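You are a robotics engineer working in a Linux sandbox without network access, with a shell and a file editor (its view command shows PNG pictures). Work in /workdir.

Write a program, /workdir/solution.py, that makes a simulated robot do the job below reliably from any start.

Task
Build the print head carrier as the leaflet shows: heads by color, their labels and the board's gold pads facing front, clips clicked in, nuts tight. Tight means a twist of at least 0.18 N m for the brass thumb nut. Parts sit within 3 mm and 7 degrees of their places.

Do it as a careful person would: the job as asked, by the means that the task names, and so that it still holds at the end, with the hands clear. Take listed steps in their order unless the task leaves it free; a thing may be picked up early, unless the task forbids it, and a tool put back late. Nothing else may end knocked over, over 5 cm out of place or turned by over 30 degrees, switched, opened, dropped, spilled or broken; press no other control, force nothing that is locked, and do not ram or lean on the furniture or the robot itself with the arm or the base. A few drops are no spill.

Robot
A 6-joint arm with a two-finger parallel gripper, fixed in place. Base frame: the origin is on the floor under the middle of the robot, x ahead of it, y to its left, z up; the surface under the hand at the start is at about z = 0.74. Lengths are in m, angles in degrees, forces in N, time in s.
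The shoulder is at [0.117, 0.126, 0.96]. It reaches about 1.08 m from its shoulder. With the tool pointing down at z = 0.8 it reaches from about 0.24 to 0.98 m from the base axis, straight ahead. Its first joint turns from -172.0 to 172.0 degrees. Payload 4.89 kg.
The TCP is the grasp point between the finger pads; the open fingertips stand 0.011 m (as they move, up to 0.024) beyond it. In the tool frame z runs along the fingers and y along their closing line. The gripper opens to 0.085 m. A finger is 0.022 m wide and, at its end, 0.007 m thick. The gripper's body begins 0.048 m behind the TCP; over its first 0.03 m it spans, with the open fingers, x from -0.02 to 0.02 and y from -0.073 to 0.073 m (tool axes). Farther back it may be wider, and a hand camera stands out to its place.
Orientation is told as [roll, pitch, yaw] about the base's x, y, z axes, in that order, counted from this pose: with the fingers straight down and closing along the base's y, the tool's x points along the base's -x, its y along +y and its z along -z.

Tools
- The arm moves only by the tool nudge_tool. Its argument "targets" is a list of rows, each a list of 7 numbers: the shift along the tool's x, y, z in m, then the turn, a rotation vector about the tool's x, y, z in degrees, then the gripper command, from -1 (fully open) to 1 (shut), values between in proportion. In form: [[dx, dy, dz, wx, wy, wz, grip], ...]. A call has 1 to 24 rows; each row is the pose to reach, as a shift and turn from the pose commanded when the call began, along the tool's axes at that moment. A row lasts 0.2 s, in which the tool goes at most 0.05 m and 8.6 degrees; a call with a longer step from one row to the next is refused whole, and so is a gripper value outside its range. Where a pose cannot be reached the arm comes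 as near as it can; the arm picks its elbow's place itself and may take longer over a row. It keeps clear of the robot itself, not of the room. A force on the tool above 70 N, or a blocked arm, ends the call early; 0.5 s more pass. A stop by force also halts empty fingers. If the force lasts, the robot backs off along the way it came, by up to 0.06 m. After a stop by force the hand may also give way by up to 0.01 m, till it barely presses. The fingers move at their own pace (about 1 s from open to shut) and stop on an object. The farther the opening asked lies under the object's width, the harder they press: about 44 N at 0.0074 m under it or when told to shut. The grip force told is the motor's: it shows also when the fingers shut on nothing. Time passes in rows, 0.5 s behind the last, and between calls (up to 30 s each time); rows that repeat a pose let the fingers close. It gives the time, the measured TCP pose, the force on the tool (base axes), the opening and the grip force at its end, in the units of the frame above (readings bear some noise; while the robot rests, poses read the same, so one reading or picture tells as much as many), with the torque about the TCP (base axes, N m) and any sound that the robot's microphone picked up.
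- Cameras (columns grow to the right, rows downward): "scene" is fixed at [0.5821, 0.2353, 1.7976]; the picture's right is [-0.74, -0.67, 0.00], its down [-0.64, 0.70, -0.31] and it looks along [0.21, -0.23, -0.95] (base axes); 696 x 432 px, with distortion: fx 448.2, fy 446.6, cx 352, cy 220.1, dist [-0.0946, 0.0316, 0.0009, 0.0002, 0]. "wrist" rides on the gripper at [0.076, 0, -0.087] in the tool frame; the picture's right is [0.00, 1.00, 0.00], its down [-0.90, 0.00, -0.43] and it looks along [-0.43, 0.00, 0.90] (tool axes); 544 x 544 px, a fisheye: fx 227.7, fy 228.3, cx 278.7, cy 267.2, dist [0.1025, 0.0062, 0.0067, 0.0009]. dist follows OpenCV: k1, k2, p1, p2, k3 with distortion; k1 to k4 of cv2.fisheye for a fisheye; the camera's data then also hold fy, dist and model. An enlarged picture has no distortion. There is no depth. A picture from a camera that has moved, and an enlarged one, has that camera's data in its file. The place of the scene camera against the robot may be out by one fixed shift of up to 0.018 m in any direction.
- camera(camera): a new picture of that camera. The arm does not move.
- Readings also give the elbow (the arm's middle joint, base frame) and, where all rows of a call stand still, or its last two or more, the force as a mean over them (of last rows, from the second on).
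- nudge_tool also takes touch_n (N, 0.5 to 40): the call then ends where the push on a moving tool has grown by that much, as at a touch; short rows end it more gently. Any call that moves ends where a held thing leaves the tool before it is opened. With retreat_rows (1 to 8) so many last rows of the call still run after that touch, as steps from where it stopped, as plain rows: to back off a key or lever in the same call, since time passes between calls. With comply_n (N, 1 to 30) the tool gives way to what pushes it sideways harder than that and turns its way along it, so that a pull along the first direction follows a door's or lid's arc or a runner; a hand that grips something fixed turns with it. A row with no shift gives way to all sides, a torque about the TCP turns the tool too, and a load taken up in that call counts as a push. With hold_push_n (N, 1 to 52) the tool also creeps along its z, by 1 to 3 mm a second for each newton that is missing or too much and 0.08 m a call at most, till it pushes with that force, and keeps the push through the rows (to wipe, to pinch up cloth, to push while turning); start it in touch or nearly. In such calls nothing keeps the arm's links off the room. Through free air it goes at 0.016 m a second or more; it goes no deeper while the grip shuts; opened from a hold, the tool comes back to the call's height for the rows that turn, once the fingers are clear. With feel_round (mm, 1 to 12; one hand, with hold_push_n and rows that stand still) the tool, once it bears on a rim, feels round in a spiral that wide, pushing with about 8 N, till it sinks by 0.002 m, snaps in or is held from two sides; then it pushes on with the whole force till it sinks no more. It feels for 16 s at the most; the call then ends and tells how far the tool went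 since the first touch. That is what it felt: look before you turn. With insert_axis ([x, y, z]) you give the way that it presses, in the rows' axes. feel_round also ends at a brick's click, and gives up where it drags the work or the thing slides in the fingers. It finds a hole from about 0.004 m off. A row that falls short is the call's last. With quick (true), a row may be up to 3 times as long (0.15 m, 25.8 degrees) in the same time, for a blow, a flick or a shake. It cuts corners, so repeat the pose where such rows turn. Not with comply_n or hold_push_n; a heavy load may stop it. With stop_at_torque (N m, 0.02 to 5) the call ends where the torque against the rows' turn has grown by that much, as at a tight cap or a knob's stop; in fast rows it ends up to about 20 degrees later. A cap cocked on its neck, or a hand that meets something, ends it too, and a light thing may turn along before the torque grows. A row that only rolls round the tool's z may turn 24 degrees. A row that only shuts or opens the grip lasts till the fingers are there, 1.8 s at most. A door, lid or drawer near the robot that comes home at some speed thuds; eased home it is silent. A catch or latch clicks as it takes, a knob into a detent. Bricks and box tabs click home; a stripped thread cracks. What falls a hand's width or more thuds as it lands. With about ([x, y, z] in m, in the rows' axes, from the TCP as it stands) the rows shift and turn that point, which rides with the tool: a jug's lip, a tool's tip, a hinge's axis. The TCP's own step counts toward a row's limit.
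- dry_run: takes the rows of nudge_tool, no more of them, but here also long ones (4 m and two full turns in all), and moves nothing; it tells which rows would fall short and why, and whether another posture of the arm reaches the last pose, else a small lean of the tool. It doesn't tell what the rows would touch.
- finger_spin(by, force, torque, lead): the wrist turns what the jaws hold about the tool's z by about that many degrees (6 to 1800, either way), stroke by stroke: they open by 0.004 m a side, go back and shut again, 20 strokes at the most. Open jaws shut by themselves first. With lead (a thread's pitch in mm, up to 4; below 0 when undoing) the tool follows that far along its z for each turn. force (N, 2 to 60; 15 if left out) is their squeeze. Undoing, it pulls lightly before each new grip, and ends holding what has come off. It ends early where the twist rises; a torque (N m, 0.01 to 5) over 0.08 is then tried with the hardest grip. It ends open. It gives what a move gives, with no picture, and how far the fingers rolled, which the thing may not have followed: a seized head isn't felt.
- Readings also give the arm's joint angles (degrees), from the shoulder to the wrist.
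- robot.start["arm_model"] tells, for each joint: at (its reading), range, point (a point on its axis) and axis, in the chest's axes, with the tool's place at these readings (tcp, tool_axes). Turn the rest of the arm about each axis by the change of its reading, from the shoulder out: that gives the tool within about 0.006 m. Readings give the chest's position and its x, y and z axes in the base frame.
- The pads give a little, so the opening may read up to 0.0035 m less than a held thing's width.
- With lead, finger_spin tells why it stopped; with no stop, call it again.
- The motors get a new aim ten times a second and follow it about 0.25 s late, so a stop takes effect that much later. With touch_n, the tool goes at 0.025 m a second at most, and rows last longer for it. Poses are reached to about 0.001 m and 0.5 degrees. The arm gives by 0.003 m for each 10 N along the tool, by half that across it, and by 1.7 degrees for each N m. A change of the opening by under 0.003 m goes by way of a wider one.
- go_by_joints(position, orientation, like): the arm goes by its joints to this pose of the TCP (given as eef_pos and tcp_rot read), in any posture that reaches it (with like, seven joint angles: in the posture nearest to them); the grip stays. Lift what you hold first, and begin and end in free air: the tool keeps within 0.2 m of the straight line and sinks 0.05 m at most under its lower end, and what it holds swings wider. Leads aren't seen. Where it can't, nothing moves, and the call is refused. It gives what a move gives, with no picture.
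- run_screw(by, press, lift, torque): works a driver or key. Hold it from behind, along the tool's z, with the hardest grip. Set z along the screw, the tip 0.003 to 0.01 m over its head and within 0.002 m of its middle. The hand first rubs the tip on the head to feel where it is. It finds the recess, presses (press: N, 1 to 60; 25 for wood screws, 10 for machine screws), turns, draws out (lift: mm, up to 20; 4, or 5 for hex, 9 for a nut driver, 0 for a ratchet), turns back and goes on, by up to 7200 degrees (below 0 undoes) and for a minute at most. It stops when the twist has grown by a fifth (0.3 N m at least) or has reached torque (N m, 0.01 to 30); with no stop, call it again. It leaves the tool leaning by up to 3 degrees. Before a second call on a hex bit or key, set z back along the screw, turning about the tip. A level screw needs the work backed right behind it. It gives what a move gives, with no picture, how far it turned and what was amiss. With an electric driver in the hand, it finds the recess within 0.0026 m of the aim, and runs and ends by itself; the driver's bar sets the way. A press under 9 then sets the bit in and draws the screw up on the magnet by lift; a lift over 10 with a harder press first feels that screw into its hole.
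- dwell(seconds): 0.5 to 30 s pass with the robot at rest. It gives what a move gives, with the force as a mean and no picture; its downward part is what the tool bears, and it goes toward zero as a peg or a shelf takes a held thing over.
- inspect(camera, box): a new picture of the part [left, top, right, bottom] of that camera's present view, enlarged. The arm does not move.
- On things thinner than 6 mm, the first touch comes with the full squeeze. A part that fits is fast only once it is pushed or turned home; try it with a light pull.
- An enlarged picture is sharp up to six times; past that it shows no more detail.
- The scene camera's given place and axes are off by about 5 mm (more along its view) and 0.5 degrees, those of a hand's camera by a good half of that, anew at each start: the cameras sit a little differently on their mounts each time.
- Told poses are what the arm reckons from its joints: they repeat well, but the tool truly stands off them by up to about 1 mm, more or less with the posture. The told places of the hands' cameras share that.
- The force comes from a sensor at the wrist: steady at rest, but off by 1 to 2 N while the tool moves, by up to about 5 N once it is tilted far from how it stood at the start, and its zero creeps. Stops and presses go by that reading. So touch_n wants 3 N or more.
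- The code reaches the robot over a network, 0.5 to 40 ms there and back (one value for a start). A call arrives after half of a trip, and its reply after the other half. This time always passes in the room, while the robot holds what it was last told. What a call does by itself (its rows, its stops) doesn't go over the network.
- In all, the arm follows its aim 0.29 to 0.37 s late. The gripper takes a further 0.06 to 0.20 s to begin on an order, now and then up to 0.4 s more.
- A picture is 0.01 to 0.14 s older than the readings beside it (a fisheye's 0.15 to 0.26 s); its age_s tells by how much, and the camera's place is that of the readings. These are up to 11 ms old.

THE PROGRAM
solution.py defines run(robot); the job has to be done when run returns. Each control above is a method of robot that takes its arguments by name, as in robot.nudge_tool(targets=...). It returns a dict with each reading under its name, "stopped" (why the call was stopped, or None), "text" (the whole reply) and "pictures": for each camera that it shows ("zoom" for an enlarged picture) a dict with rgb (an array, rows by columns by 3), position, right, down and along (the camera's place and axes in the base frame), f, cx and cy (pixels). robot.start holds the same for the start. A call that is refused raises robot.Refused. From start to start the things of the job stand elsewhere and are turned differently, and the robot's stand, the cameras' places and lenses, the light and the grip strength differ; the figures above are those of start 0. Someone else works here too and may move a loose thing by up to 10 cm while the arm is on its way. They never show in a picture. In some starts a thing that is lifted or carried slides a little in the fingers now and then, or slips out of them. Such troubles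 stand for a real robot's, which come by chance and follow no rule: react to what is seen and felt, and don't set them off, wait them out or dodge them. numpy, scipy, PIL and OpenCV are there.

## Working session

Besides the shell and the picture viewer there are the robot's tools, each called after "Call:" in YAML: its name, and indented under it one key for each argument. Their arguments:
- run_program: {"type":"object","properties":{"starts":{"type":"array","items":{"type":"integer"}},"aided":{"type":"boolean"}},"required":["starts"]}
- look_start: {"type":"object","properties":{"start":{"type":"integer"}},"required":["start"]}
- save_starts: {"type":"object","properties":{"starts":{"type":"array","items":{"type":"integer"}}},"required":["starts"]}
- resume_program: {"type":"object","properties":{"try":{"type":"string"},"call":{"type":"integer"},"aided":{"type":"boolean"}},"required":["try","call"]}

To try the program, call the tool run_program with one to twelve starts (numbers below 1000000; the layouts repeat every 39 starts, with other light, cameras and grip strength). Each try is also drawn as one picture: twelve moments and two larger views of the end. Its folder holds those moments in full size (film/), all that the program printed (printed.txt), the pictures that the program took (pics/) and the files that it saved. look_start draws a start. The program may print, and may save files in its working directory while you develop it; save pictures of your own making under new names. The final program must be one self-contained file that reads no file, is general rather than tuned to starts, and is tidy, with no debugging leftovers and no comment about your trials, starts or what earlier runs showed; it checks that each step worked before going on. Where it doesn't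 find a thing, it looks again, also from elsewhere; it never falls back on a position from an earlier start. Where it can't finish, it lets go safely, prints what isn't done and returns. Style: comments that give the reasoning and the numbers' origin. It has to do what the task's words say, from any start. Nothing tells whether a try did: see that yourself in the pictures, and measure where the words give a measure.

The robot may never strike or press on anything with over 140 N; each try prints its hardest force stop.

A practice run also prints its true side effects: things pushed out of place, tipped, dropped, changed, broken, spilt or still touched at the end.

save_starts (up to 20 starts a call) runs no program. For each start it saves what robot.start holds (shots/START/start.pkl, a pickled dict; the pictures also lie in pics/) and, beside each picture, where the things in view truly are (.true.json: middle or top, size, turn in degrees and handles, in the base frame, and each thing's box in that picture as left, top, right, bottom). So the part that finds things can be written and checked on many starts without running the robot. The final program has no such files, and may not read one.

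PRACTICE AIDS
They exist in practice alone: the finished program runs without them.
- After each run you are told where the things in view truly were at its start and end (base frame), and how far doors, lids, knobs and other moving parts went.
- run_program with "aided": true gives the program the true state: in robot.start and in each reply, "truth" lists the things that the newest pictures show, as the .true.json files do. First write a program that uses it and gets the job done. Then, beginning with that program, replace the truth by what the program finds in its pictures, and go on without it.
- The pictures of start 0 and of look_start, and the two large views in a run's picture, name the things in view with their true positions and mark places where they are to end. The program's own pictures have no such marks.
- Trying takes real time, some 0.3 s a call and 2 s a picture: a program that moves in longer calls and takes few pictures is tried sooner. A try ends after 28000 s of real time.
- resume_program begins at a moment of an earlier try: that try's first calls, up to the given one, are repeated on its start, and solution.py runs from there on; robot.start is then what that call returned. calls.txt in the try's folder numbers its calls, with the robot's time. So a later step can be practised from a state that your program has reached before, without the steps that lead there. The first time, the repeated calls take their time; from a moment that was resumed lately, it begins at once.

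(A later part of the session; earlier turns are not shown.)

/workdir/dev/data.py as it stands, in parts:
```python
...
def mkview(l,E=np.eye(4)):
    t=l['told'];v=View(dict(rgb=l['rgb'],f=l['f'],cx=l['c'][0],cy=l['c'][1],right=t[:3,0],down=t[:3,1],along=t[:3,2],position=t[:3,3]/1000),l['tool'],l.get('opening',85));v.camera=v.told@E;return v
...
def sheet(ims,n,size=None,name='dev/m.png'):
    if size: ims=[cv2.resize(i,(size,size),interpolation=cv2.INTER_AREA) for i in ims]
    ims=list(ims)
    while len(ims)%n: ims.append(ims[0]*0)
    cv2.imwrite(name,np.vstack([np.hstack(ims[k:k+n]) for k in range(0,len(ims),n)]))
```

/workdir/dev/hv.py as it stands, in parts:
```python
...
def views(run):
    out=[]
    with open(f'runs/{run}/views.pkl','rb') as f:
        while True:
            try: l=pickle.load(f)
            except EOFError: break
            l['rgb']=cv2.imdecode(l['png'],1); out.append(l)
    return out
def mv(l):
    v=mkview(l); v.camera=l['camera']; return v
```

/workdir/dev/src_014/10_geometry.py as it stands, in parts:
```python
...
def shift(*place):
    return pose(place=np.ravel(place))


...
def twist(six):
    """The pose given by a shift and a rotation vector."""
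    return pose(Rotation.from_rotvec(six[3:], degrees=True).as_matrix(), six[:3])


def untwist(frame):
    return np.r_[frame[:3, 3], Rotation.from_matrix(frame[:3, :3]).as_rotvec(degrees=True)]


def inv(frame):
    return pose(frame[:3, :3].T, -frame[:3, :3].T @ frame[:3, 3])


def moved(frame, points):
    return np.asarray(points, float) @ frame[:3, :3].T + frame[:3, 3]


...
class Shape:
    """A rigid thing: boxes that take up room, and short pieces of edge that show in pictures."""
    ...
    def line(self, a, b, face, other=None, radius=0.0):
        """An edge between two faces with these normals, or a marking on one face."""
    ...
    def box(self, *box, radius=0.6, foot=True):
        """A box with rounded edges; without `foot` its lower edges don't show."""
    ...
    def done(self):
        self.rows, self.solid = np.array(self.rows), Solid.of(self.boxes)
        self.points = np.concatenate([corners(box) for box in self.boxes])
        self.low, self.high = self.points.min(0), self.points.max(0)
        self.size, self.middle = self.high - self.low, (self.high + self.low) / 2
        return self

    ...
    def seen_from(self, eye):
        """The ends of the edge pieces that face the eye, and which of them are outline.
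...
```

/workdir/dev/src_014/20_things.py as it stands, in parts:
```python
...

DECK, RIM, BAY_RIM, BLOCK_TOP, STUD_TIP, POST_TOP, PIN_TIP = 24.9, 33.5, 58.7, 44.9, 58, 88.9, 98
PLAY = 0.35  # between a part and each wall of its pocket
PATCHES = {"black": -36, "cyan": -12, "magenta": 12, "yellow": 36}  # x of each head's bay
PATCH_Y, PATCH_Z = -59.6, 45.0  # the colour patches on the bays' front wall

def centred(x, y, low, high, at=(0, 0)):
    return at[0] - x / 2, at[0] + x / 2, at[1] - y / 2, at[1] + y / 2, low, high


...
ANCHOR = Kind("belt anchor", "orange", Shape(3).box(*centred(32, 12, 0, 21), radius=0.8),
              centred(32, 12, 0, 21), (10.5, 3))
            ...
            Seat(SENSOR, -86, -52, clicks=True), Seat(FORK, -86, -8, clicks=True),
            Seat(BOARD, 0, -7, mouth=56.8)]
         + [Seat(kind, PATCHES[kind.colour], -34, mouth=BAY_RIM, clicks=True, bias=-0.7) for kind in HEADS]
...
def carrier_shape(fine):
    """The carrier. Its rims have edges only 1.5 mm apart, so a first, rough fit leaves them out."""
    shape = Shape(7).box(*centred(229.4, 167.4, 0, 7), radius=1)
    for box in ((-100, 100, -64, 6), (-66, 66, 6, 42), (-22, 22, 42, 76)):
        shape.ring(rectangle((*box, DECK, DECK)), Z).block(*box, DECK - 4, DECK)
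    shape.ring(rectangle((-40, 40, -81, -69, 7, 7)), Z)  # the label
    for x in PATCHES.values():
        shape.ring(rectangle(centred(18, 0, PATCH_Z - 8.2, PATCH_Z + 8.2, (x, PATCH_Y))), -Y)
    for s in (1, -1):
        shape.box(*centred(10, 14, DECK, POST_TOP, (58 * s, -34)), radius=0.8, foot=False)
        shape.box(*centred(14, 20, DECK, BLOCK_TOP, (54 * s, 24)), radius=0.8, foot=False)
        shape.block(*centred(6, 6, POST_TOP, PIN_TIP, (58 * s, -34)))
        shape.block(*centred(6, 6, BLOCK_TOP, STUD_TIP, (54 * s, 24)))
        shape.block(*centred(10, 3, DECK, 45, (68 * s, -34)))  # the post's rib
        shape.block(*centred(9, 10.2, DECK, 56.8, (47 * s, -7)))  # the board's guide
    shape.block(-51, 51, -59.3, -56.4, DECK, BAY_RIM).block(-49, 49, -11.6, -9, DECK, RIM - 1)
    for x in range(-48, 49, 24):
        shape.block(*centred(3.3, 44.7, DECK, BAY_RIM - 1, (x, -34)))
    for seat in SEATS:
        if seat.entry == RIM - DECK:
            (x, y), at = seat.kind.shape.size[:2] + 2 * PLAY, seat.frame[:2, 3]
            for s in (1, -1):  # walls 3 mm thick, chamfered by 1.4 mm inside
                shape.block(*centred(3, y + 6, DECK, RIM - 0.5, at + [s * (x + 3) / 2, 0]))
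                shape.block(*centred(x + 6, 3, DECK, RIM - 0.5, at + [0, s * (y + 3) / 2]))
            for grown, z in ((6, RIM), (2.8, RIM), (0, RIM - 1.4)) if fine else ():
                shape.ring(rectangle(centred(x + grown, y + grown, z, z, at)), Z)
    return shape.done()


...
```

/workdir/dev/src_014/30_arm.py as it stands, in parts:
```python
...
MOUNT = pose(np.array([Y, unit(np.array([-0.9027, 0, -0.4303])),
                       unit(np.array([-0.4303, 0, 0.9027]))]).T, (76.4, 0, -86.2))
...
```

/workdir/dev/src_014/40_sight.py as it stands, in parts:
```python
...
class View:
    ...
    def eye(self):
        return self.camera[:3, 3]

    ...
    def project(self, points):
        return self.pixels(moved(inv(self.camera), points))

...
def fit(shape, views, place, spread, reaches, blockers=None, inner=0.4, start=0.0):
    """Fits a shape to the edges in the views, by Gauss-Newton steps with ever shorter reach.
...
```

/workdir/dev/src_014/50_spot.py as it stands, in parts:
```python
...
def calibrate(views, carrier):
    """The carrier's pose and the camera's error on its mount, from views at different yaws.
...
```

```bash
cd /workdir; cat src/70_job.py; cat dev/hooks.py dev/build.sh dev/quick.py dev/load.py dev/hv.py dev/show.sh dev/data.py; ls runs | tail -30; ls dev
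```

```text
# ---------------------------------------------------------------------------
# The job
# ---------------------------------------------------------------------------

SEARCH = [(0, 0), (0, -1.3), (0, 1.3), (1.5, 0), (-1.5, 0), (1.5, -1.5), (-1.5, 1.5), (1.5, 1.5), (-1.5, -1.5),
          (0, -2.8), (0, 2.8), (3, 0), (-3, 0)]


class Setback(Exception):
    """A step didn't work; the hand is empty and clear again, so it can be tried anew."""


class Job:
    def __init__(self, robot):
        self.robot, self.hand = robot, Hand(robot)
        self.arm, self.eye = self.hand.arm, Eye(self.hand)
        self.bench = self.plan = None
        self.load = None  # the shape that is held and its pose in the tool frame

    # ----- Moving

    def travel(self, goal, grip=None):
        stations = self.plan.route(self.hand.aim, goal, max(grip or 0, self.hand.opening), self.load)
        arrived = self.hand.go(*stations, grip=grip)
        dbg("travel stopped", self.hand.reply["stopped"], self.hand.measured[:3, 3]) if not arrived else 0  #DBG
        self.still_held()
        if not arrived:
            raise Setback("the arm was stopped on its way")

    def feel_to(self, *stations, step=5.0, force=6.0):
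        """Goes slowly through the stations; tells whether it got there without a touch."""
        return self.hand.go(*stations, step=step, touch_n=force)

    # ----- Looking

    def find_carrier(self):
        """Looks for the carrier from above the bench, then measures it from all round."""
        for x, y in ((660, 90), (560, 90), (740, 90), (660, 250), (660, -70)):
            self.hand.go(tool_pose((x, y, TABLE + 310), 0, 14))
            carrier = spot_carrier(self.eye.wide())
            if carrier is None:
                continue
            views = []
            # Far-apart places pin down the carrier's yaw, far-apart yaws the camera's mount.
            for yaw, x, y in ((0, -70, -30), (-75, -50, 20), (-150, -50, -20), (0, 70, -30),
                              (75, 50, 20), (150, 50, -20)):
                tool = tool_pose(moved(carrier, [x, y, 150]), heading(carrier) + 90 + yaw)
                if self.arm.spare(tool) > 5 and self.hand.go(tool):
                    views.append(self.eye.at(moved(carrier, corners((-100, 100, -75, 75, 7, DECK))), 0))
                    keep("cal", views[-1])  #DBG
            carrier, error, support = calibrate(views, carrier)
            if support > 0.6 and len(views) > 3:
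                self.eye.error, self.bench = error, Bench(carrier)
                self.plan = Planner(self.arm, self.bench)
                dbg("carrier", carrier[:2, 3], heading(carrier))  #DBG
                return
        raise Setback("the carrier wasn't found")

    def survey(self, offset=0):
        """Overlapping wide views of the whole bench, from high enough to clear the leaflet."""
        views = []
        for y, lean, xs in ((-170, 0, (380, 130, -130, -380)), (20, 10, (-400, -200, 0, 200, 380))):
            for x in xs:
                place = moved(self.bench.carrier, [min(x + offset, 380), y - abs(offset), 310])
                tool = tool_pose(place, np.degrees(np.arctan2(place[1], place[0])) / 2, lean)
                self.travel(self.plan.within_reach(tool), FULL_OPENING)
                views.append(self.eye.wide())
                keep("survey", views[-1])  #DBG
        if len(self.bench.fixtures) == 1:
            leaflet = spot_leaflet(views, self.bench.carrier)
            if leaflet is not None:
                self.bench.fixtures.append((LEAFLET, leaflet @ LEAFLET_LEAN))
        self.bench.update(views)
        dbg("survey missing", [k.name for k in self.bench.missing()])  #DBG

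    def examine(self, kind):
        """A part of this kind, seen close up just now, with its front told from its back."""
        tried = []
        for attempt in range(6):
            known = [part for part in self.bench.parts if part.kind is kind]
            if not known:
                self.survey(30 * attempt)
                continue
            part = min(known, key=lambda p: norm(p.middle - self.arm.base) - 1000 * p.merit)
            tool = self.plan.look_pose(part, self.hand.aim, tried)
            if tool is None:
                self.bench.parts.remove(part)
                continue
            self.travel(tool, FULL_OPENING)
            tried.append(tool)
            view = self.eye.at(part.middle + corners(centred(110, 110, -10, 10)), 0)
            keep("look " + kind.name, view)  #DBG
            seen = [p for p in self.bench.update([view]) if p.kind is kind and p.merit > 0.6]
            dbg("examine", kind.name, [(p.merit, against_truth(self, p)) for p in seen])  #DBG
            if not seen:
                if part in self.bench.parts and attempt % 2:
                    self.bench.parts.remove(part)
                continue
            part = min(seen, key=lambda p: norm(p.middle - part.middle))
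            if self.orient(part, view):
                return part
        raise Setback(f"the {kind.name} wasn't found")

    def orient(self, part, view):
        """Settles by its marks which way a part faces, where its outline leaves that open."""
        kind = part.kind
        yaws = (0, 90) if kind is BEARING else (0, 180) if kind.turns == (0,) else ()
        if not yaws:
            return True
        scores = [mark_score(view, kind, part.frame @ turn(Z, yaw)) for yaw in yaws]
        dbg("marks", scores)  #DBG
        if np.argmax(scores):
            part.spot = part.spot @ turn(Z, yaws[1])
            part.settle(view, likeness(view, *part.rest.colours), view.hand)
        return np.ptp(scores) > 2

    def look_in_hand(self, tag=""):
        """Measures how the part sits in the fingers."""
        load = self.load
        view = self.eye.at(moved(self.hand.aim, load.points), 22)
        keep(tag, view, held=load.held, mount=self.eye.mount, kind=load.kind.name)  #DBG
        camera, pads = inv(self.eye.mount), shift(0, 0, fingertip(self.hand.opening) - 6)
        blockers = [Solid.of(hand_boxes(self.hand.opening)[:2 if load.kind is BOARD else 11], camera)]
        held = load.held

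        def place(v, _):
            return camera @ pads @ twist(v) @ inv(pads) @ held

        spread = [1.5, 0.4, 0.3, 0.3, 0.3, 0.5]
        values, support = fit(load.shape, [view], place, spread, [2, 1.5, 1, 0.7, 0.5], blockers)
        v2, s2 = fit(load.shape, [view], place, [5, 0.4, 5, 0.3, 10, 0.3], [4, 3, 2, 1.5, 1, 0.7, 0.5], blockers)  #DBG
        dbg("in hand", tag, values, support, "broad", v2, s2)  #DBG
        return self.eye.mount @ place(values, 0), support

    def sight_seat(self, goal):
        """The goal as the camera sees it from here, so that the arm's own error drops out."""
        view = self.eye.at(moved(goal, self.load.shape.points), 35)
        keep("seat", view, held=self.load.held, goal=goal, mount=self.eye.mount, carrier=self.bench.carrier, n=len(self.bench.fitted), kind=self.load.kind.name)  #DBG
        world = inv(view.camera)
        around = Solid.join([view.hand, self.load.shape.at(inv(self.eye.mount) @ self.load.held)] + [
            seat.kind.shape.at(world @ self.bench.carrier @ seat.frame) for seat in self.bench.fitted])
        offset, support = fit(CARRIER, [view], lambda v, _: world @ shift(v) @ self.bench.carrier,
                              [0.4, 0.4, 0.3], [1, 0.7, 0.5], [around], 1)
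        dbg("seat", offset, support, "told-aim", untwist(inv(self.hand.aim) @ view.told @ inv(MOUNT)))  #DBG
        return shift(offset) @ goal

    # ----- Handling

    def still_held(self):
        if self.load and self.hand.reply["stopped"]:
            self.hand.rows([self.hand.aim] * 3)
        if self.load and self.hand.opening < max(1.0, self.load.width - 6):
            dbg("LOST", self.load.kind.name, self.hand.measured[:3, 3], self.hand.heard)  #DBG
            name, self.load = self.load.kind.name, None
            self.hand.go(self.plan.way_up(self.hand.aim, 30)[1], grip=FULL_OPENING)
            keep("lost", self.eye.wide())  #DBG
            raise Setback(f"the {name} slipped out of the fingers")

    def pick(self, part, grasp, opening):
        tool = part.frame @ grasp.taking
        load = Load(part.kind, inv(grasp.holding), grasp.width)
        low, high = self.plan.way_up(tool, load.hanging)
        self.travel(high, opening)
        view = self.eye.at(moved(part.frame, part.rest.shape.points), 25)
        keep("check", view, frame=part.frame, kind=part.kind.name)  #DBG
        again = Part(part.kind, part.rest, part.spot)
        again.settle(view, likeness(view, *part.rest.colours), view.hand)
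        dbg("check", again.merit, untwist(inv(part.spot) @ again.spot))  #DBG
        if not self.feel_to(low, tool):
            dbg("touch on way to grasp", self.hand.reply["stopped"], self.hand.measured[:3, 3] - tool[:3, 3])  #DBG
            self.hand.go(high)
            raise Setback(f"something was in the way of the {part.kind.name}")
        self.hand.set_grip(0)
        dbg("gripped", grasp.width, self.hand.opening, self.hand.reply["grasp_force"], untwist(inv(tool) @ self.hand.measured))  #DBG
        if not -4.5 < self.hand.opening - grasp.width < 2.5 or self.hand.opening < 0.3:
            self.hand.set_grip(opening)
            self.hand.go(low, high)
            raise Setback(f"the fingers missed the {part.kind.name}")
        self.bench.parts.remove(part)
        if part.kind is BOARD:
            self.bench.fixtures.append((STAND, part.frame))
        self.load = load
        load.held = inv(self.hand.measured) @ tool @ load.held
        load.held[1, 3] = inv(grasp.holding)[1, 3]
        load.held[:3, :3] = inv(grasp.holding)[:3, :3]
        self.look_in_hand("A")
        self.hand.go(low, step=8)
        self.still_held()
        self.hand.go(high)
        self.still_held()

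    def let_go(self, width, straight):
        self.load = None
        self.hand.set_grip(width + 6)
        low, high = self.plan.way_up(self.hand.aim, 30, straight)
        self.hand.go(low, step=15)
        self.hand.go(high)

    def set_down(self, frame, rest):
        load = self.load
        tool = frame @ inv(load.held)
        low, high = self.plan.way_up(tool, load.hanging)
        self.travel(high)
        if self.feel_to(low, shift(0, 0, 4) @ tool):
            self.feel_to(shift(0, 0, -3) @ tool, step=1.0, force=4)
        dbg("set down", untwist(inv(tool) @ self.hand.measured), self.hand.force, self.hand.reply["stopped"])  #DBG
        self.let_go(load.width + 4, 16)
        self.bench.parts.append(Part(load.kind, rest, frame @ inv(rest.frame)))

    def insert(self, seat, goal):
        load = self.load
        low, high = self.plan.way_up(goal @ inv(load.held), load.hanging, seat.entry + 4)
        self.travel(self.plan.backdrop(high, load))
        held, support = self.look_in_hand("B")
        if support > 0.6:
            load.held = held
        low, high = self.plan.way_up(goal @ inv(load.held), load.hanging, seat.entry + 4)
        self.travel(high)
        self.feel_to(low)
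        self.still_held()
        goal = self.sight_seat(goal)
        tool, height = goal @ inv(load.held), seat.entry + 1.5
        self.hand.heard = ""

        def over():
            return (self.hand.measured @ load.held)[2, 3] - goal[2, 3]

        def state(tag):  #DBG
            dbg(tag, "off", moved(inv(self.bench.carrier), (self.hand.measured @ load.held)[:3, 3]) - moved(inv(self.bench.carrier), goal[:3, 3]), "F", self.hand.force, self.hand.reply["torque"], self.hand.opening, self.hand.reply["stopped"], self.hand.heard)  #DBG
        for x, y in SEARCH:
            aside = shift(self.bench.carrier[:3, :2] @ [x, y + seat.bias]) @ tool
            self.hand.go(shift(0, 0, max(0, height + 2.5 - over())) @ self.hand.aim, shift(0, 0, height + 2.5) @ aside)
            self.feel_to(shift(0, 0, max(height - 7, 3)) @ aside, shift(0, 0, 3) @ aside, shift(0, 0, -4) @ aside, step=1.3, force=8)
            height = over()
            state(f"down {x} {y}")  #DBG
            self.still_held()
            if height < (6.6 if seat.kind is NUT else 3.5) or "snap" in self.hand.heard:
                break
        if seat.kind is NUT:
            for _ in range(4):
                self.hand.note(self.robot.finger_spin(by=1800, lead=1.0, torque=0.3))
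                state(f"spun {self.hand.reply.get('fingers rolled')}")  #DBG
                if self.hand.reply["stopped"]:
                    break
        else:
            self.feel_to(shift(0, 0, -7) @ aside, step=1.3, force=18)
            state("pushed")  #DBG
        self.let_go(load.width, 16)
        self.bench.fitted.append(seat)
        keep("done", self.eye.at(moved(goal, load.shape.points), 25), goal=goal, n=len(self.bench.fitted), carrier=self.bench.carrier, kind=load.kind.name)  #DBG

    def fit_part(self, seat):
        kind = seat.kind
        for _ in range(4):
            part = self.examine(kind)
            direct = self.plan.direct(part, seat)
            if direct:
                grasp, opening, goal = direct
                dbg("direct", grasp.cost, opening)  #DBG
                self.pick(part, grasp, opening)
                return self.insert(seat, goal)
            staging = self.plan.restage(part)
            if not staging:
                raise Setback(f"no way to take the {kind.name}")
            grasp, opening, frame, rest = staging
            dbg("restage", grasp.cost, opening, frame[:2, 3])  #DBG
            self.pick(part, grasp, opening)
            self.set_down(frame, rest)


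def run(robot):
    job = Job(robot)
    job.find_carrier()
    job.survey()
    for seat in SEATS:
        dbg("=====", seat.kind.name, job.hand.reply["t"])  #DBG
        for _ in range(4):
            try:
                job.fit_part(seat)
                break
            except Setback as setback:
                print(setback)


import pickle, time, re
np.set_printoptions(precision=2, suppress=True, linewidth=250, legacy="1.25")
_LOG, _OUT, _T0 = [], open("dbg.txt", "w"), time.time()
def _fmt(a):
    if isinstance(a, (float, np.floating)): return f"{a:.2f}"
    if isinstance(a, (list, tuple)): return "[" + " ".join(_fmt(x) for x in a) + "]"
    return re.sub(r" +", " ", str(a))
def dbg(*a):
    _OUT.write(f"{time.time()-_T0:4.0f} " + " ".join(_fmt(x) for x in a) + "\n"); _OUT.flush()
def keep(tag, v, **kw):
    _LOG.append(tag); dbg("  pic", len(_LOG) - 1, tag) if tag not in ("cal", "survey") else 0
    with open("views.pkl", "ab") as f:
        pickle.dump(dict(tag=tag, png=cv2.imencode(".png", v.rgb)[1], f=v.focal, c=v.centre, told=v.told, camera=v.camera, tool=v.tool, opening=v.opening, **kw), f)
def said(r):
    return {k: v for k, v in r.items() if k not in ("t", "eef_pos", "tcp_rot", "contact_force", "torque", "opening", "grasp_force", "joint angles", "elbow", "chest position", "chest axes", "stopped", "text", "pictures", "truth", "arm_model") and v}
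_TRUTH = [[]]
def against_truth(job, p):
    c = [t for t in _TRUTH[0] if t["name"] == p.kind.name]
    if not c: return ""
    t = min(c, key=lambda t: norm(1000 * np.array(t["centre"]) - p.middle))
    return np.r_[p.middle - 1000 * np.array(t["centre"]), (heading(p.frame) - t["yaw"] + 180) % 360 - 180, t["tilt"]]
class _Spy:
    def __init__(s, robot): s.r, s.start, s.Refused, s.n = robot, robot.start, robot.Refused, 0
    def __getattr__(s, name):
        def call(**kw):
            r = getattr(s.r, name)(**kw); s.n += 1
            if r.get("truth") and r.get("pictures"): _TRUTH[0] = r["truth"]
            return r
        return call
_run = run
def run(robot):
    import traceback
    try: _run(_Spy(robot))
    except Exception: dbg("CRASH", traceback.format_exc())
#!/bin/bash
# build.sh dev | final
cd /workdir
if [ "$1" = final ]; then cat src/*.py | grep -v '#DBG' > solution.py; else cat src/*.py dev/hooks.py $2 > solution.py; fi
python3 -m py_compile solution.py && wc -l solution.py
SEATS[:] = [SEATS[0], SEATS[6], SEATS[10], SEATS[11]]
import glob,pickle,json,sys,time
for f in sorted(glob.glob('/workdir/src/*.py')): exec(compile(open(f).read(),f,'exec'))
np.set_printoptions(precision=2,suppress=True,linewidth=200)
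exec(open('dev/data.py').read())
def dbg(*a): pass
def views(run):
    out=[]
    with open(f'runs/{run}/views.pkl','rb') as f:
        while True:
            try: l=pickle.load(f)
            except EOFError: break
            l['rgb']=cv2.imdecode(l['png'],1); out.append(l)
    return out
def mv(l):
    v=mkview(l); v.camera=l['camera']; return v
#!/bin/bash
# show.sh run from-pattern [to-pattern]
sed -n "/$2/,/${3:-ZZZZ}/p" runs/$1/dbg.txt | grep -E "^ *[0-9]+ " | grep -v " pic \| over \| lifted\| hover" | sed -e "s/\"joints allow a turn about the tool's z of\": \[[^]]*\]//; s/'mean force': \[[^]]*\]//; s/stopped in row \([0-9]*\): the force on the tool changed by as much as was asked; the commanded pose now lies on the row's line, as far along as the tool got/TOUCH\1/; s/'stopped in row.*//; s/told-aim.*//" | cut -c1-220
exec(open('dev/load.py').read())
KINDS={s.kind.name:s.kind for s in SEATS}
def mkview(l,E=np.eye(4)):
    t=l['told'];v=View(dict(rgb=l['rgb'],f=l['f'],cx=l['c'][0],cy=l['c'][1],right=t[:3,0],down=t[:3,1],along=t[:3,2],position=t[:3,3]/1000),l['tool'],l.get('opening',85));v.camera=v.told@E;return v
def truth(s):
    th={}
    for c in('scene','wrist'):
        for t in json.load(open(f'shots/{s%39}/pics/000_{c}.true.json'))['things']: th[(t['name'],tuple(t['centre']))]=t
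    return [(KINDS[t['name']],shift(t['centre'][0]*1000,t['centre'][1]*1000,t['foot_top_z'][0]*1000)@turn(Z,t['yaw'])) for t in th.values()]
def draw(view,shape,frame,col=(0,255,0),im=None):
    if im is None: im=(255*(view.rgb/255.)**0.7).astype(np.uint8)[...,::-1].copy()
    e,o=shape.seen_from(moved(inv(frame),view.eye))
    for a,b in view.project(moved(frame,e)):
        cv2.line(im,tuple(int(x) for x in np.clip(a,-999,2000)*8),tuple(int(x) for x in np.clip(b,-999,2000)*8),col,1,cv2.LINE_AA,3)
    return im
def sheet(ims,n,size=None,name='dev/m.png'):
    if size: ims=[cv2.resize(i,(size,size),interpolation=cv2.INTER_AREA) for i in ims]
    ims=list(ims)
    while len(ims)%n: ims.append(ims[0]*0)
    cv2.imwrite(name,np.vstack([np.hstack(ims[k:k+n]) for k in range(0,len(ims),n)]))
008_start0
008_start15
008_start8
008_start9
009_start1
009_start10
009_start11
009_start12
009_start13
009_start14
009_start2
009_start3
009_start4
009_start5
009_start6
009_start7
010_start5
010_start7
011_start5
013_start7
014_start0
014_start1
014_start10
014_start11
014_start12
014_start2
014_start3
014_start4
014_start6
014_start9
ba0.pkl
ba0.py
build.sh
cfit.pkl
cfit.py
cfit2.pkl
cfit2.py
cfit3.pkl
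cfit3.py
col.pkl
col.py
data.py
det.py
e1.py
e2.py
e3.py
e4.py
e5.py
e6.py
e7.py
hooks.py
hv.py
lib0.py
load.py
m.png
m0.png
m1.png
m2.png
mont.py
orth.py
ortho.py
pfit.py
quick.py
recal.py
show.sh
src_014
svm.py
t1.py
t2.py
t3.py
t4.py
t5.py
tab.py
tri.py
```

View /workdir/start0/pics/000_scene.png

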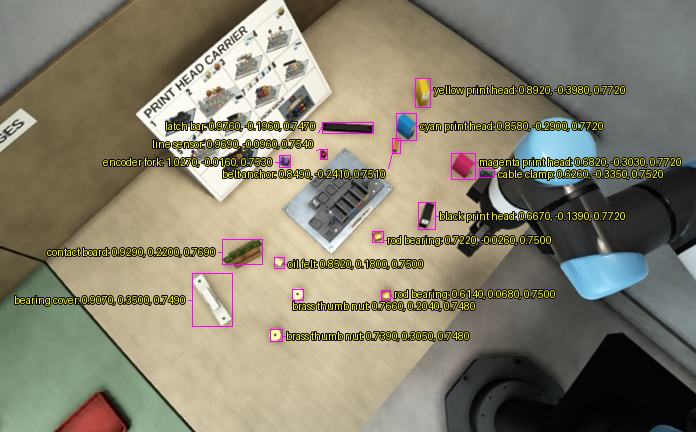

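```bash
cd /workdir; ls runs/014_start0 runs/014_start0/film; cat dev/tab.py; dev/show.sh 014_start0 "===== rod" "===== belt" | head -90
```

```text
runs/014_start0:
calls.txt
dbg.txt
film
film.png
pics
printed.txt
solution.py
views.pkl

runs/014_start0/film:
00_0s.png
01_27s.png
02_60s.png
03_95s.png
04_122s.png
05_152s.png
06_194s.png
07_249s.png
08_440s.png
09_688s.png
10_852s.png
11_1044s.png
import re,glob,sys,numpy as np
np.set_printoptions(precision=2,suppress=True,linewidth=200)
num=lambda s:np.array([float(x) for x in re.findall(r'-?\d+\.?\d*',s)])
rows={}
for r in sorted(glob.glob(f'runs/{sys.argv[1]}_*')):
    name=None;A=None
    for l in open(r+'/dbg.txt'):
        l=l[5:].strip()
        if l.startswith('====='): name=' '.join(l.split()[1:-1])
        elif l.startswith('in hand A'): A=num(l); rows.setdefault(('A',name),[]).append(A)
        elif l.startswith('in hand B'):
            B=num(l); 
            if abs(B[0]-A[0])>0.6 or B[6]<0.8 or abs(B[4]-A[4])>0.4: print(r[9:],name,'A',A[[0,2,4,6]],A[[7,9,11,13]],'B',B[[0,2,4,6]],B[[7,9,11,13]])
        elif l.startswith('down 0 0'): rows.setdefault(('down',name),[]).append(num(l)[2:5])
        elif l.startswith('pushed'): rows.setdefault(('pushed',name),[]).append(np.r_[num(l)[:3],'snap' in l])
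for k,v in sorted(rows.items()):
    v=np.array(v)
    if k[0]=='A': v=v[:,[0,1,6,7,9,11,13]]
    print(k,len(v),'med',np.median(v,0),'sd',v.std(0))
 131 ===== rod bearing 43.60
 142 examine rod bearing [[0.92 [ 1.23 -0.22 0. -0.33 0. ]]]
 142 marks [2.36 -0.69]
 143 direct 0.00 34.00
 148 check 0.96 [0.21 0.94 0. 0. 0. 0.35]
 154 gripped 20.00 19.90 43.80 [ 0.17 -0.21 -0.21 0.2 0. 0.07]
 156 in hand A [-0.85 0.07 -0.19 -0.01 0.1 0.03] 1.00 broad [-0.61 0.1 -0.67 -0.03 1.12 0.03] 1.00
 167 bias [ 0.5 0.04 -0.05] [ 0.67 -0. -0.17]
 167 in hand B [-0.8 0.06 -0.18 -0.01 0.02 0.04] 1.00 broad [-1.3 0.04 0.03 -0.03 2.41 0.03] 1.00
 175 seat [ 0.01 -0.49 0.33] 1.00 
 178 down 0 0 off [ 0.47 -0.31 -0.94] F [-1.1 0.6 5.3] [-0.04 0.09 0.00] 19.90 None 
 180 pushed off [ 0.47 -0.05 -1.04] F [-2.4 0.6 10.5] [0.00 0.14 0.00] 19.90 None 
 185 ===== oil felt 100.20
 189 examine oil felt [[0.68 [ 0.94 -0.08 0. -0.02 0. ]]]
 189 direct 0.00 34.00
 196 check 0.81 [ 0.55 0.34 0. 0. 0. -0.66]
 201 gripped 20.00 19.90 43.90 [ 0.07 -0.12 -0.02 -0.2 0.2 -0.21]
 202 in hand A [-1.55 0. 0.01 0.01 0.04 0.02] 0.99 broad [-2.75 0.05 1.67 0.03 1.26 -0.03] 0.99
 213 in hand B [-1.6 -0.05 -0.09 0.05 0.06 -0.05] 1.00 broad [-1.72 -0.06 -0.01 0.06 0.59 -0.02] 1.00
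 219 seat [ 0.2 -0.47 0.17] 0.25 
 225 down 0 0 off [ 0.01 -0.03 -1.19] F [-0.9 0.2 6. ] [0.00 0.05 0.01] 19.90 None 
 226 pushed off [ 0.01 -0. -1.29] F [-2.9 0.5 10.7] [-0.02 0.03 0.00] 19.90 None 
 231 ===== rod bearing 144.60
 234 examine rod bearing [[0.95 [ 0.66 -0.39 0. -179.58 0. ]]]
 234 marks [0.66 -3.14]
 234 direct 0.00 34.00
 241 bias [ 0.71 -0.08 -0.37] [ 0.68 -0.04 -0.19]
 241 check 0.95 [-0.29 0.15 0. 0. 0. 0.02]
 247 gripped 20.00 19.90 43.80 [ 0.07 -0.78 -0.6 -0.1 -0.1 -0.28]
 249 in hand A [-0.69 0.02 -0.04 -0. 0.09 0.03] 1.00 broad [-1.02 0.02 0.25 -0. 1.26 0.02] 1.00
 261 in hand B [-0.66 0.03 -0.2 -0. 0. 0.03] 1.00 broad [-1.09 0.03 -0.12 -0.02 2.34 0.02] 1.00
 269 seat [-0.08 -0.68 0.16] 0.50 
 274 down 0 0 off [ 0.34 0.26 -0.96] F [-1.6 0. 5.9] [0.08 -0.02 0.01] 19.90 None 
 275 pushed off [ 0.34 0.23 -1.06] F [-3.4 0.6 11.3] [0.03 0.01 0.02] 19.90 None 
 279 ===== bearing cover 189.80
 285 examine bearing cover [[0.92 [1.36 0.44 0. 0.57 0. ]]]
 286 direct 0.00 30.00
 293 check 0.93 [ 0.19 0.37 0. 0. 0. -0.09]
 299 gripped 16.00 16.10 43.70 [-0.29 -0.15 0.18 -0.1 -0.1 -0.13]
 301 in hand A [-0.1 -0.05 -0.46 0.13 -0.36 0.1 ] 0.97 broad [-0.05 -0.04 -0.72 0.13 -0.38 0.09] 1.00
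 315 in hand B [-0.55 0.07 -0.46 0.07 -0.14 -0.03] 0.99 broad [-0.52 0.08 -0.67 0.07 -0.03 -0.03] 0.99
 321 seat [-0.18 0.04 -0.31] 0.83 
 326 down 0 0 off [0.32 0.51 0.37] F [ 0. -0.1 0.4] [0.03 0.01 0.00] 16.10 TOUCH19 
 330 pushed off [0.32 0.71 0.27] F [-3.4 0.4 13.3] [0.23 0.11 0.05] 16.10 None 
 335 bias [ 0.88 -0.15 0.11] [ 0.7 -0.06 -0.2 ]
 335 ===== brass thumb nut 241.00
 339 examine brass thumb nut [[0.93 [ 1.55 -0.8 0. 141.01 0. ]]]
 339 direct 0.00 39.60
 345 check 0.72 [0.31 1.03 0. 0. 0. 0.02]
 350 gripped 25.60 25.70 43.90 [-0.02 0.06 0.27 -0.1 -0.1 -0.3 ]
 352 in hand A [-0.87 0.03 0.01 0.02 0.03 0. ] 0.76 broad [-0.13 0.31 -1.17 -0.02 1.22 0. ] 0.86
 364 in hand B [-0.86 0.25 0.05 -0. 0.06 0. ] 1.00 broad [-2.01 0.04 1.52 0.01 -0.54 0. ] 1.00
 371 seat [ 0.06 -0. -0.13] 0.25 
 375 down 0 0 off [0.3 0.12 5.89] F [ 0. -0.1 0.6] [0.01 0.00 0.01] 25.70 TOUCH11 
 433 spun 970.0 off [-0.09 -0.82 3.79] F [0. 0.4 1.7] [0.04 -0.03 -0.01] 38.40 None 
 502 spun 900.0 off [ 0.08 -0.44 3.49] F [ 0.1 -0.4 0.4] [0.05 0.02 -0.02] 38.40 None 
 544 spun 305.0 off [0.93 0.62 4.29] F [ 0.2 -0.3 0.4] [0.05 0.05 -0.02] 37.90 the twist at the wrist rose to the torque asked for 
 548 ===== brass thumb nut 443.90
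 552 examine brass thumb nut [[0.92 [ 0.88 -0. 0. 93. 0. ]]]
 552 direct 0.00 39.60
 558 check 0.80 [-0.82 0.39 0. 0. 0. -0. ]
 563 gripped 25.60 25.90 43.20 [-0.43 0.21 -0.43 0.3 0.2 -0.1 ]
 565 in hand A [-1.95 0.3 -0.03 0.01 -0.01 0. ] 0.91 broad [-2.4 0.27 0.65 0.01 -2.44 0. ] 0.92
 578 bias [ 0.77 -0.18 0.01] [ 0.71 -0.05 -0.19]
 578 in hand B [-1.32 0.12 0.04 -0. 0.05 0. ] 0.92 broad [-1.47 0.09 -0.48 -0. -1.78 0. ] 0.83
 585 seat [ 0.05 -0.01 -0.14] 0.04 
 588 down 0 0 off [ 0.45 -0.3 5.89] F [-0.5 -0.6 0.9] [0.02 0.00 -0.03] 25.90 TOUCH10 
 637 spun 980.0 off [-0.19 -0.87 3.09] F [ 0.4 -0.5 0.7] [0.07 0.06 -0.02] 38.90 None 
 694 spun 900.0 off [-0.82 -1.93 3.7 ] F [ 0.3 -0.6 0.5] [0.11 0.04 -0.02] 39.60 None 
 730 spun 285.0 off [0.49 0.17 3.49] F [ 0.4 -0.5 0.5] [0.09 0.07 -0.02] 39.10 the twist at the wrist rose to the torque asked for 
 735 ===== belt anchor 653.50
```

```bash
cd /workdir; cat dev/det.py; cat runs/014_start4/printed.txt | head -60; cat dev/recal.py
```

```text
exec(open('dev/data.py').read())
good={};bad={}
for f in sorted(glob.glob('runs/*/log2.pkl')):
    s=int(f.split('start')[1].split('/')[0]);D=pickle.load(open(f,'rb'));T=truth(s);found=[];t0=time.time()
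    for l in D['log']:
        if l['tag']!='survey': continue
        v=mkview(l,D['E'])
        P=moved(inv(D['C']),v.on_plane(np.dstack(np.meshgrid(np.arange(544.),np.arange(544.))),TABLE))
        ok=((abs(P[...,0])<600)&(P[...,1]>-400)&(P[...,1]<400)&(v.cover(CARRIER,D['C'])==0));ok[525:]=0
        w=(likeness(v,'white')>0.5).astype(np.uint8)*(P[...,1]>60)*ok
        n,lab,st,_=cv2.connectedComponentsWithStats(cv2.morphologyEx(w.astype(np.uint8),cv2.MORPH_CLOSE,np.ones((5,5))))
        ok=ok.astype(np.uint8)
        for i in range(1,n):
            if st[i,4]>9000: cv2.fillConvexPoly(ok,cv2.convexHull(np.argwhere(lab==i)[:,::-1]),0)
        for k in KINDS.values(): found+=spot_parts(v,k,[k.upright],ok)
    out=[]
    for k,F in T:
        c=[p for p in found if p.kind is k and norm(p.frame[:2,3]-F[:2,3])<6]
        if not c: out.append(('MISS',k.name));continue
        p=max(c,key=lambda p:p.merit);per=90 if k is SENSOR else 180
        dy=0 if k is NUT else (heading(p.frame)-heading(F)+per/2)%per-per/2
        good.setdefault(k.name,[]).append(round(p.merit,2))
        if abs(dy)>4 or norm(p.frame[:2,3]-F[:2,3])>2: out.append((k.name,round(dy),round(norm(p.frame[:2,3]-F[:2,3]),1),round(p.merit,2)))
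    for k in KINDS.values():
        c=[p.merit for p in found if p.kind is k and all(norm(p.frame[:2,3]-F[:2,3])>6 for kk,F in T if kk is k)]
        bad.setdefault(k.name,[]).append(round(max(c+[0]),2))
    print(s,round(time.time()-t0,1),len(found),out)
for k in good: print(k,'good',np.sort(good[k])[:5],'bad',np.sort(bad[k])[-5:])
the fingers missed the rod bearing
the belt anchor slipped out of the fingers
the belt anchor wasn't found
the belt anchor wasn't found
the belt anchor wasn't found
exec(open('dev/data.py').read())
for f in sorted(glob.glob('runs/009_*/log.pkl')):
    D=pickle.load(open(f,'rb'));V=[mkview(l) for l in D['log'] if l['tag'] in('cal','lookout')]
    C=on_table(D['C'][0,3]+2,D['C'][1,3]-2,-90.3);n=len(V)
    def fr(v): return C@twist([v[0],v[1],0,0,0,v[2]])
    def place(v,k): return inv(V[k].told@twist(v[3:9]))@shift(v[9+3*k:12+3*k])@fr(v)
    B=[Solid.of(hand_boxes(85)[:11],inv(MOUNT)) for v in V]
    sp=[9,9,3,4,4,4,.25,.25,.25]+[.5]*3+[.3]*3*(n-1)
    v=np.r_[np.zeros(9),np.ravel([w.slide(ROUGH_CARRIER,C,14) for w in V])]
    v,s=fit(ROUGH_CARRIER,V,place,sp,[3,3,2,1.5,1],B,1,v)
    v,s=fit(CARRIER,V,place,sp,[.7,.6,.5],B,1,v)
    D['C'],D['E']=fr(v),twist(v[3:9]);print(f,D['C'][:2,3],round(heading(D['C']),2),v[3:9],round(s,2),v[9:].std().round(2))
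    pickle.dump(D,open(f.replace('log.pkl','log2.pkl'),'wb'))
```

```bash
cd /workdir; python3 - <<'E'
p='src/20_things.py'; s=open(p).read()
s=s.replace("= 24.9, 33.5, 58.7, 44.9, 58, 88.9, 98","= 24, 32.6, 57.8, 44, 57, 88, 97")
s=s.replace("PATCH_Y, PATCH_Z = -59.6, 45.0","PATCH_Y, PATCH_Z = -59.6, 44.1")
s=s.replace("centred(229.4, 167.4, 0, 7)","centred(229.4, 167.4, 0, 6)")
s=s.replace("(-40, 40, -81, -69, 7, 7)","(-40, 40, -81, -69, 6, 6)")
s=s.replace("centred(10, 3, DECK, 45,","centred(10, 3, DECK, 44,")
s=s.replace("DECK, 56.8, (47","DECK, 56, (47").replace("mouth=56.8","mouth=56")
open(p,'w').write(s)
E
cat > dev/recal14.py <<'E'
exec(open('dev/hv.py').read())
def dbg(*a): print(*a[:3])
out={}
for r in sorted(glob.glob('runs/014_*')):
    L=views(r[5:]); V=[mv(l) for l in L if l['tag']=='cal']
    C=[l for l in L if l['tag']=='seat'][0]['carrier']
    E0=inv(L[10]['told'])@L[10]['camera']
    c,e,s=calibrate(V,C); print(r,'old',untwist(E0),'dC',untwist(inv(C)@c)); out[r[5:]]=(c,e)
pickle.dump(out,open('dev/cal14.pkl','wb'))
E
python3 dev/recal14.py
```

```text
calibrate [ 0.   -0.01  0.    2.58  0.68  0.61  0.31  0.04  0.14] 0.9045822580835219
runs/014_start0 old [ 2.59  0.99 -0.23  0.29  0.04  0.15] dC [ 0.   -0.01  0.    0.    0.    0.  ]
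calibrate [-0.   -0.    0.   -0.74 -1.89  2.86  0.15  0.09  0.02] 0.9060503488563629
runs/014_start1 old [-0.71 -1.52  2.    0.14  0.08  0.02] dC [-0. -0.  0.  0.  0.  0.]
calibrate [ 0.   -0.   -0.   -2.79  1.27 -4.    0.17  0.21  0.28] 0.9267671886539882
runs/014_start10 old [-2.77  1.6  -4.84  0.16  0.21  0.28] dC [ 0. -0.  0.  0.  0. -0.]
calibrate [-0.   -0.   -0.   -1.97 -1.48  1.21  0.31  0.01  0.08] 0.9009492114074248
runs/014_start11 old [-1.93 -1.2   0.35  0.28 -0.    0.08] dC [-0. -0.  0.  0.  0. -0.]
calibrate [ 0.    0.   -0.01  1.23  1.1  -6.44  0.11  0.15  0.2 ] 0.8618396619810675
runs/014_start12 old [ 1.26  1.39 -7.28  0.09  0.14  0.2 ] dC [ 0.    0.    0.    0.    0.   -0.01]
calibrate [-0.    0.   -0.    0.5  -2.42  3.87  0.07 -0.02  0.04] 0.9089557977370274
runs/014_start2 old [ 0.51 -2.02  3.    0.07 -0.02  0.04] dC [-0.  0.  0.  0.  0. -0.]
calibrate [-0.   -0.01 -0.01  1.19 -0.29 -2.98 -0.2   0.25 -0.04] 0.8875684023953745
runs/014_start3 old [ 1.2  -0.05 -3.8  -0.24  0.25 -0.04] dC [-0.   -0.01  0.    0.    0.   -0.01]
calibrate [ 0.03 -0.07  0.06 -2.12 -2.13 -2.44 -0.02 -0.03  0.2 ] 0.8711690473625726
runs/014_start4 old [-1.97 -2.17 -3.1  -0.13 -0.07  0.25] dC [ 0.03 -0.07  0.    0.    0.    0.06]
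calibrate [ 0.   -0.01 -0.    2.21  1.62  0.31 -0.02  0.1  -0.15] 0.8663557228630863
runs/014_start6 old [ 2.23  1.89 -0.52 -0.06  0.09 -0.14] dC [ 0.   -0.01  0.    0.    0.   -0.  ]
calibrate [ 0.01 -0.01  0.   -3.78 -0.74 -4.8   0.18 -0.36  0.3 ] 0.8393044595416066
runs/014_start9 old [-3.78 -0.56 -5.58  0.12 -0.36  0.3 ] dC [ 0.01 -0.01  0.    0.    0.    0.  ]
```

```bash
cd /workdir; cat >> dev/hv.py <<'E'
CAL=pickle.load(open('dev/cal14.pkl','rb'))
def mv14(run,l):
    v=mkview(l,CAL[run][1]); return v
def crop(v,pts,pad=12,size=400,im=None):
    px=v.project(pts); c=(px.max(0)+px.min(0))/2; h=np.ptp(px,axis=0).max()/2+pad; k=size/2/h
    M=np.float32([[k,0,size/2-k*c[0]],[0,k,size/2-k*c[1]]])
    if im is None: im=(255*(v.rgb/255.)**0.7).astype(np.uint8)[...,::-1].copy()
    return cv2.warpAffine(im,M,(size,size),flags=cv2.INTER_CUBIC),M
def over(v,shape,frame,pad=12,size=400,col=(0,255,0),lines=True):
    im,M=crop(v,moved(frame,shape.points),pad,size)
    if lines:
        e,o=shape.seen_from(moved(inv(frame),v.eye))
        for a,b in v.project(moved(frame,e))@M[:,:2].T+M[:,2]:
            cv2.line(im,tuple(int(x*8) for x in a),tuple(int(x*8) for x in b),col,1,cv2.LINE_AA,3)
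    return im
E
cat > dev/a1.py <<'E'
exec(open('dev/hv.py').read())
ims=[]
for run in ['014_start0','014_start2','014_start6','014_start9']:
    for l in views(run):
        if l.get('kind')=='belt anchor' and l['tag'] in('check','B','done'):
            v=mv14(run,l)
            F={'check':l.get('frame'),'B':v.camera@inv(MOUNT@CAL[run][1])@l.get('held',np.eye(4)),'done':l.get('goal',np.eye(4))@shift(0,0,-.9)}[l['tag']]
            ims.append(over(v,ANCHOR.shape,F,lines=False))
sheet(ims[:12],3,330)
E
python3 dev/a1.py
```

```text
(no output)
```

View /workdir/dev/m.png

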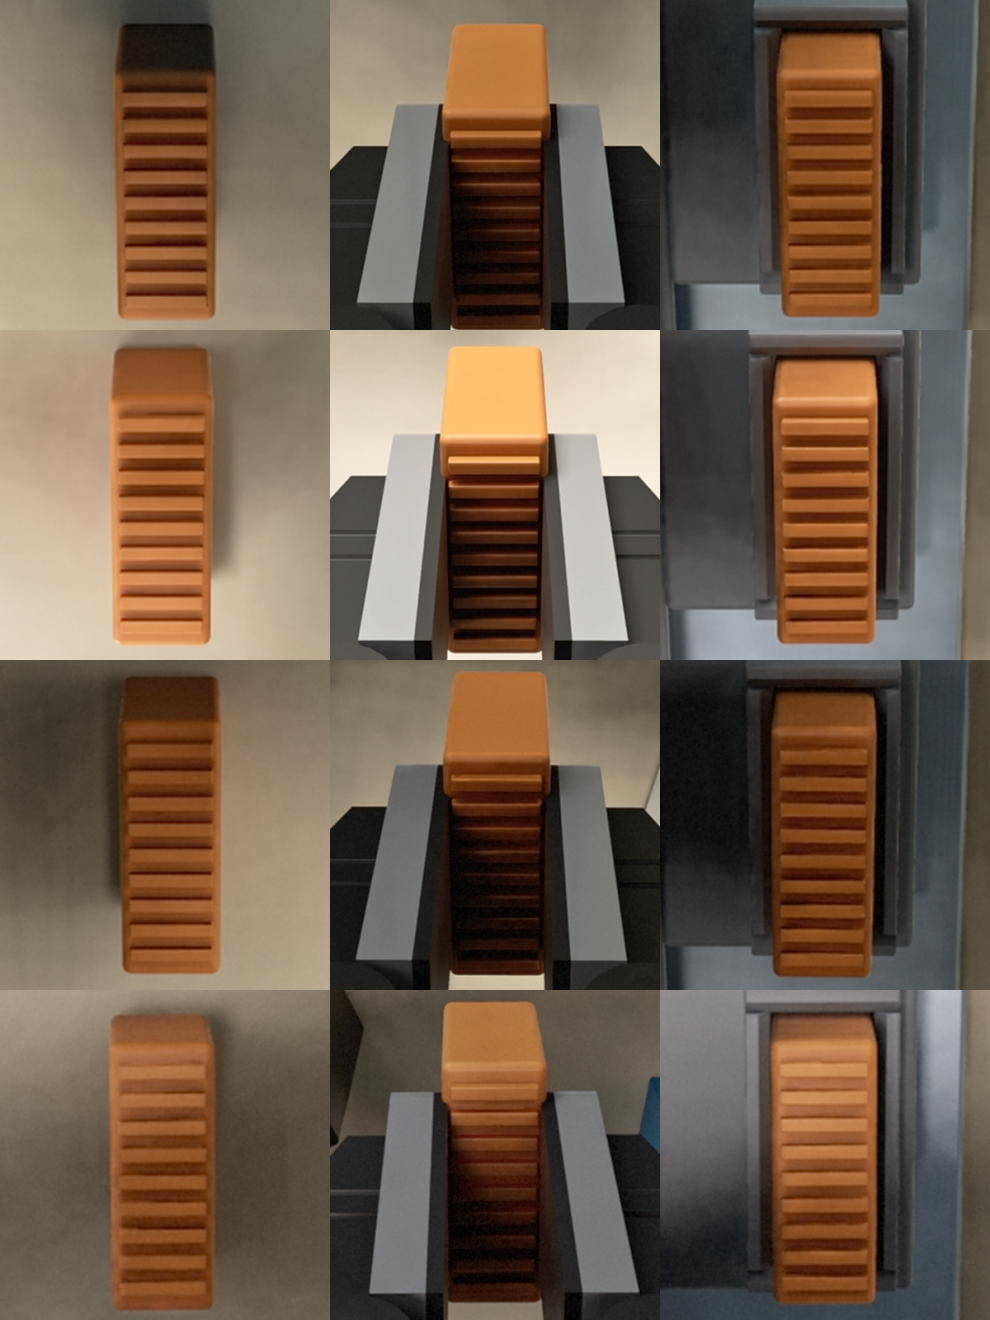

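```bash
cd /workdir; python3 - <<'E'
import json
seen={}
for t in json.load(open('shots/0/pics/000_scene.true.json'))['things']:
    print(t['name'],t.get('size'),t['foot_top_z'])
E
cat > dev/a2.py <<'E'
exec(open('dev/hv.py').read())
def anchor(H,h,pitch,w,r=0.8):
    s=Shape(3).box(*centred(32,12,0,H),radius=r)
    for k in range(-4,5): s.box(*centred(w,10,H,H+h,(pitch*k,0)),radius=0.1,foot=False)
    return s.done()
S=anchor(20,1.2,3.2,1.6)
ims=[]
for run in ['014_start0','014_start2']:
    for l in views(run):
        if l.get('kind')=='belt anchor' and l['tag'] in('check','B'):
            v=mv14(run,l)
            F={'check':l.get('frame'),'B':v.camera@inv(MOUNT@CAL[run][1])@l.get('held',np.eye(4))}[l['tag']]
            val,s=fit(S,[v],lambda x,_:inv(v.camera)@F@twist(x),[2,2,.3,.2,.2,1],[1.5,1,.7,.5],[v.hand]);print(val,s)
            ims.append(over(v,S,F@twist(val),size=600))
sheet(ims[:4],2)
E
python3 dev/a2.py
```

```text
rod bearing [0.018, 0.02, 0.02] [0.74, 0.76]
rod bearing [0.018, 0.02, 0.02] [0.74, 0.76]
oil felt [0.014, 0.02, 0.02] [0.74, 0.76]
bearing cover [0.132, 0.028, 0.018] [0.74, 0.758]
contact board [0.096, 0.002, 0.046] [0.746, 0.792]
brass thumb nut [0.026, 0.026, 0.016] [0.74, 0.756]
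brass thumb nut [0.026, 0.026, 0.016] [0.74, 0.756]
encoder fork [0.016, 0.022, 0.027] [0.74, 0.767]
line sensor [0.014, 0.014, 0.028] [0.74, 0.767]
cable clamp [0.014, 0.03, 0.024] [0.74, 0.764]
belt anchor [0.032, 0.012, 0.022] [0.74, 0.762]
black print head [0.02, 0.044, 0.064] [0.74, 0.804]
cyan print head [0.02, 0.044, 0.064] [0.74, 0.804]
magenta print head [0.02, 0.044, 0.064] [0.74, 0.804]
yellow print head [0.02, 0.044, 0.064] [0.74, 0.804]
latch bar [0.132, 0.018, 0.015] [0.74, 0.755]
[-0.09 -0.15 -0.02 -0.   -0.05 -0.35] 0.9162582682671948
[-0.09  0.05 -0.   -0.01 -0.08 -0.23] 0.8359538078308105
[ 0.77 -0.42  0.09 -0.03 -0.02  0.18] 0.9655231226270444
[ 0.29 -0.17  0.13  0.01 -0.08 -0.17] 0.8795468045264175
```

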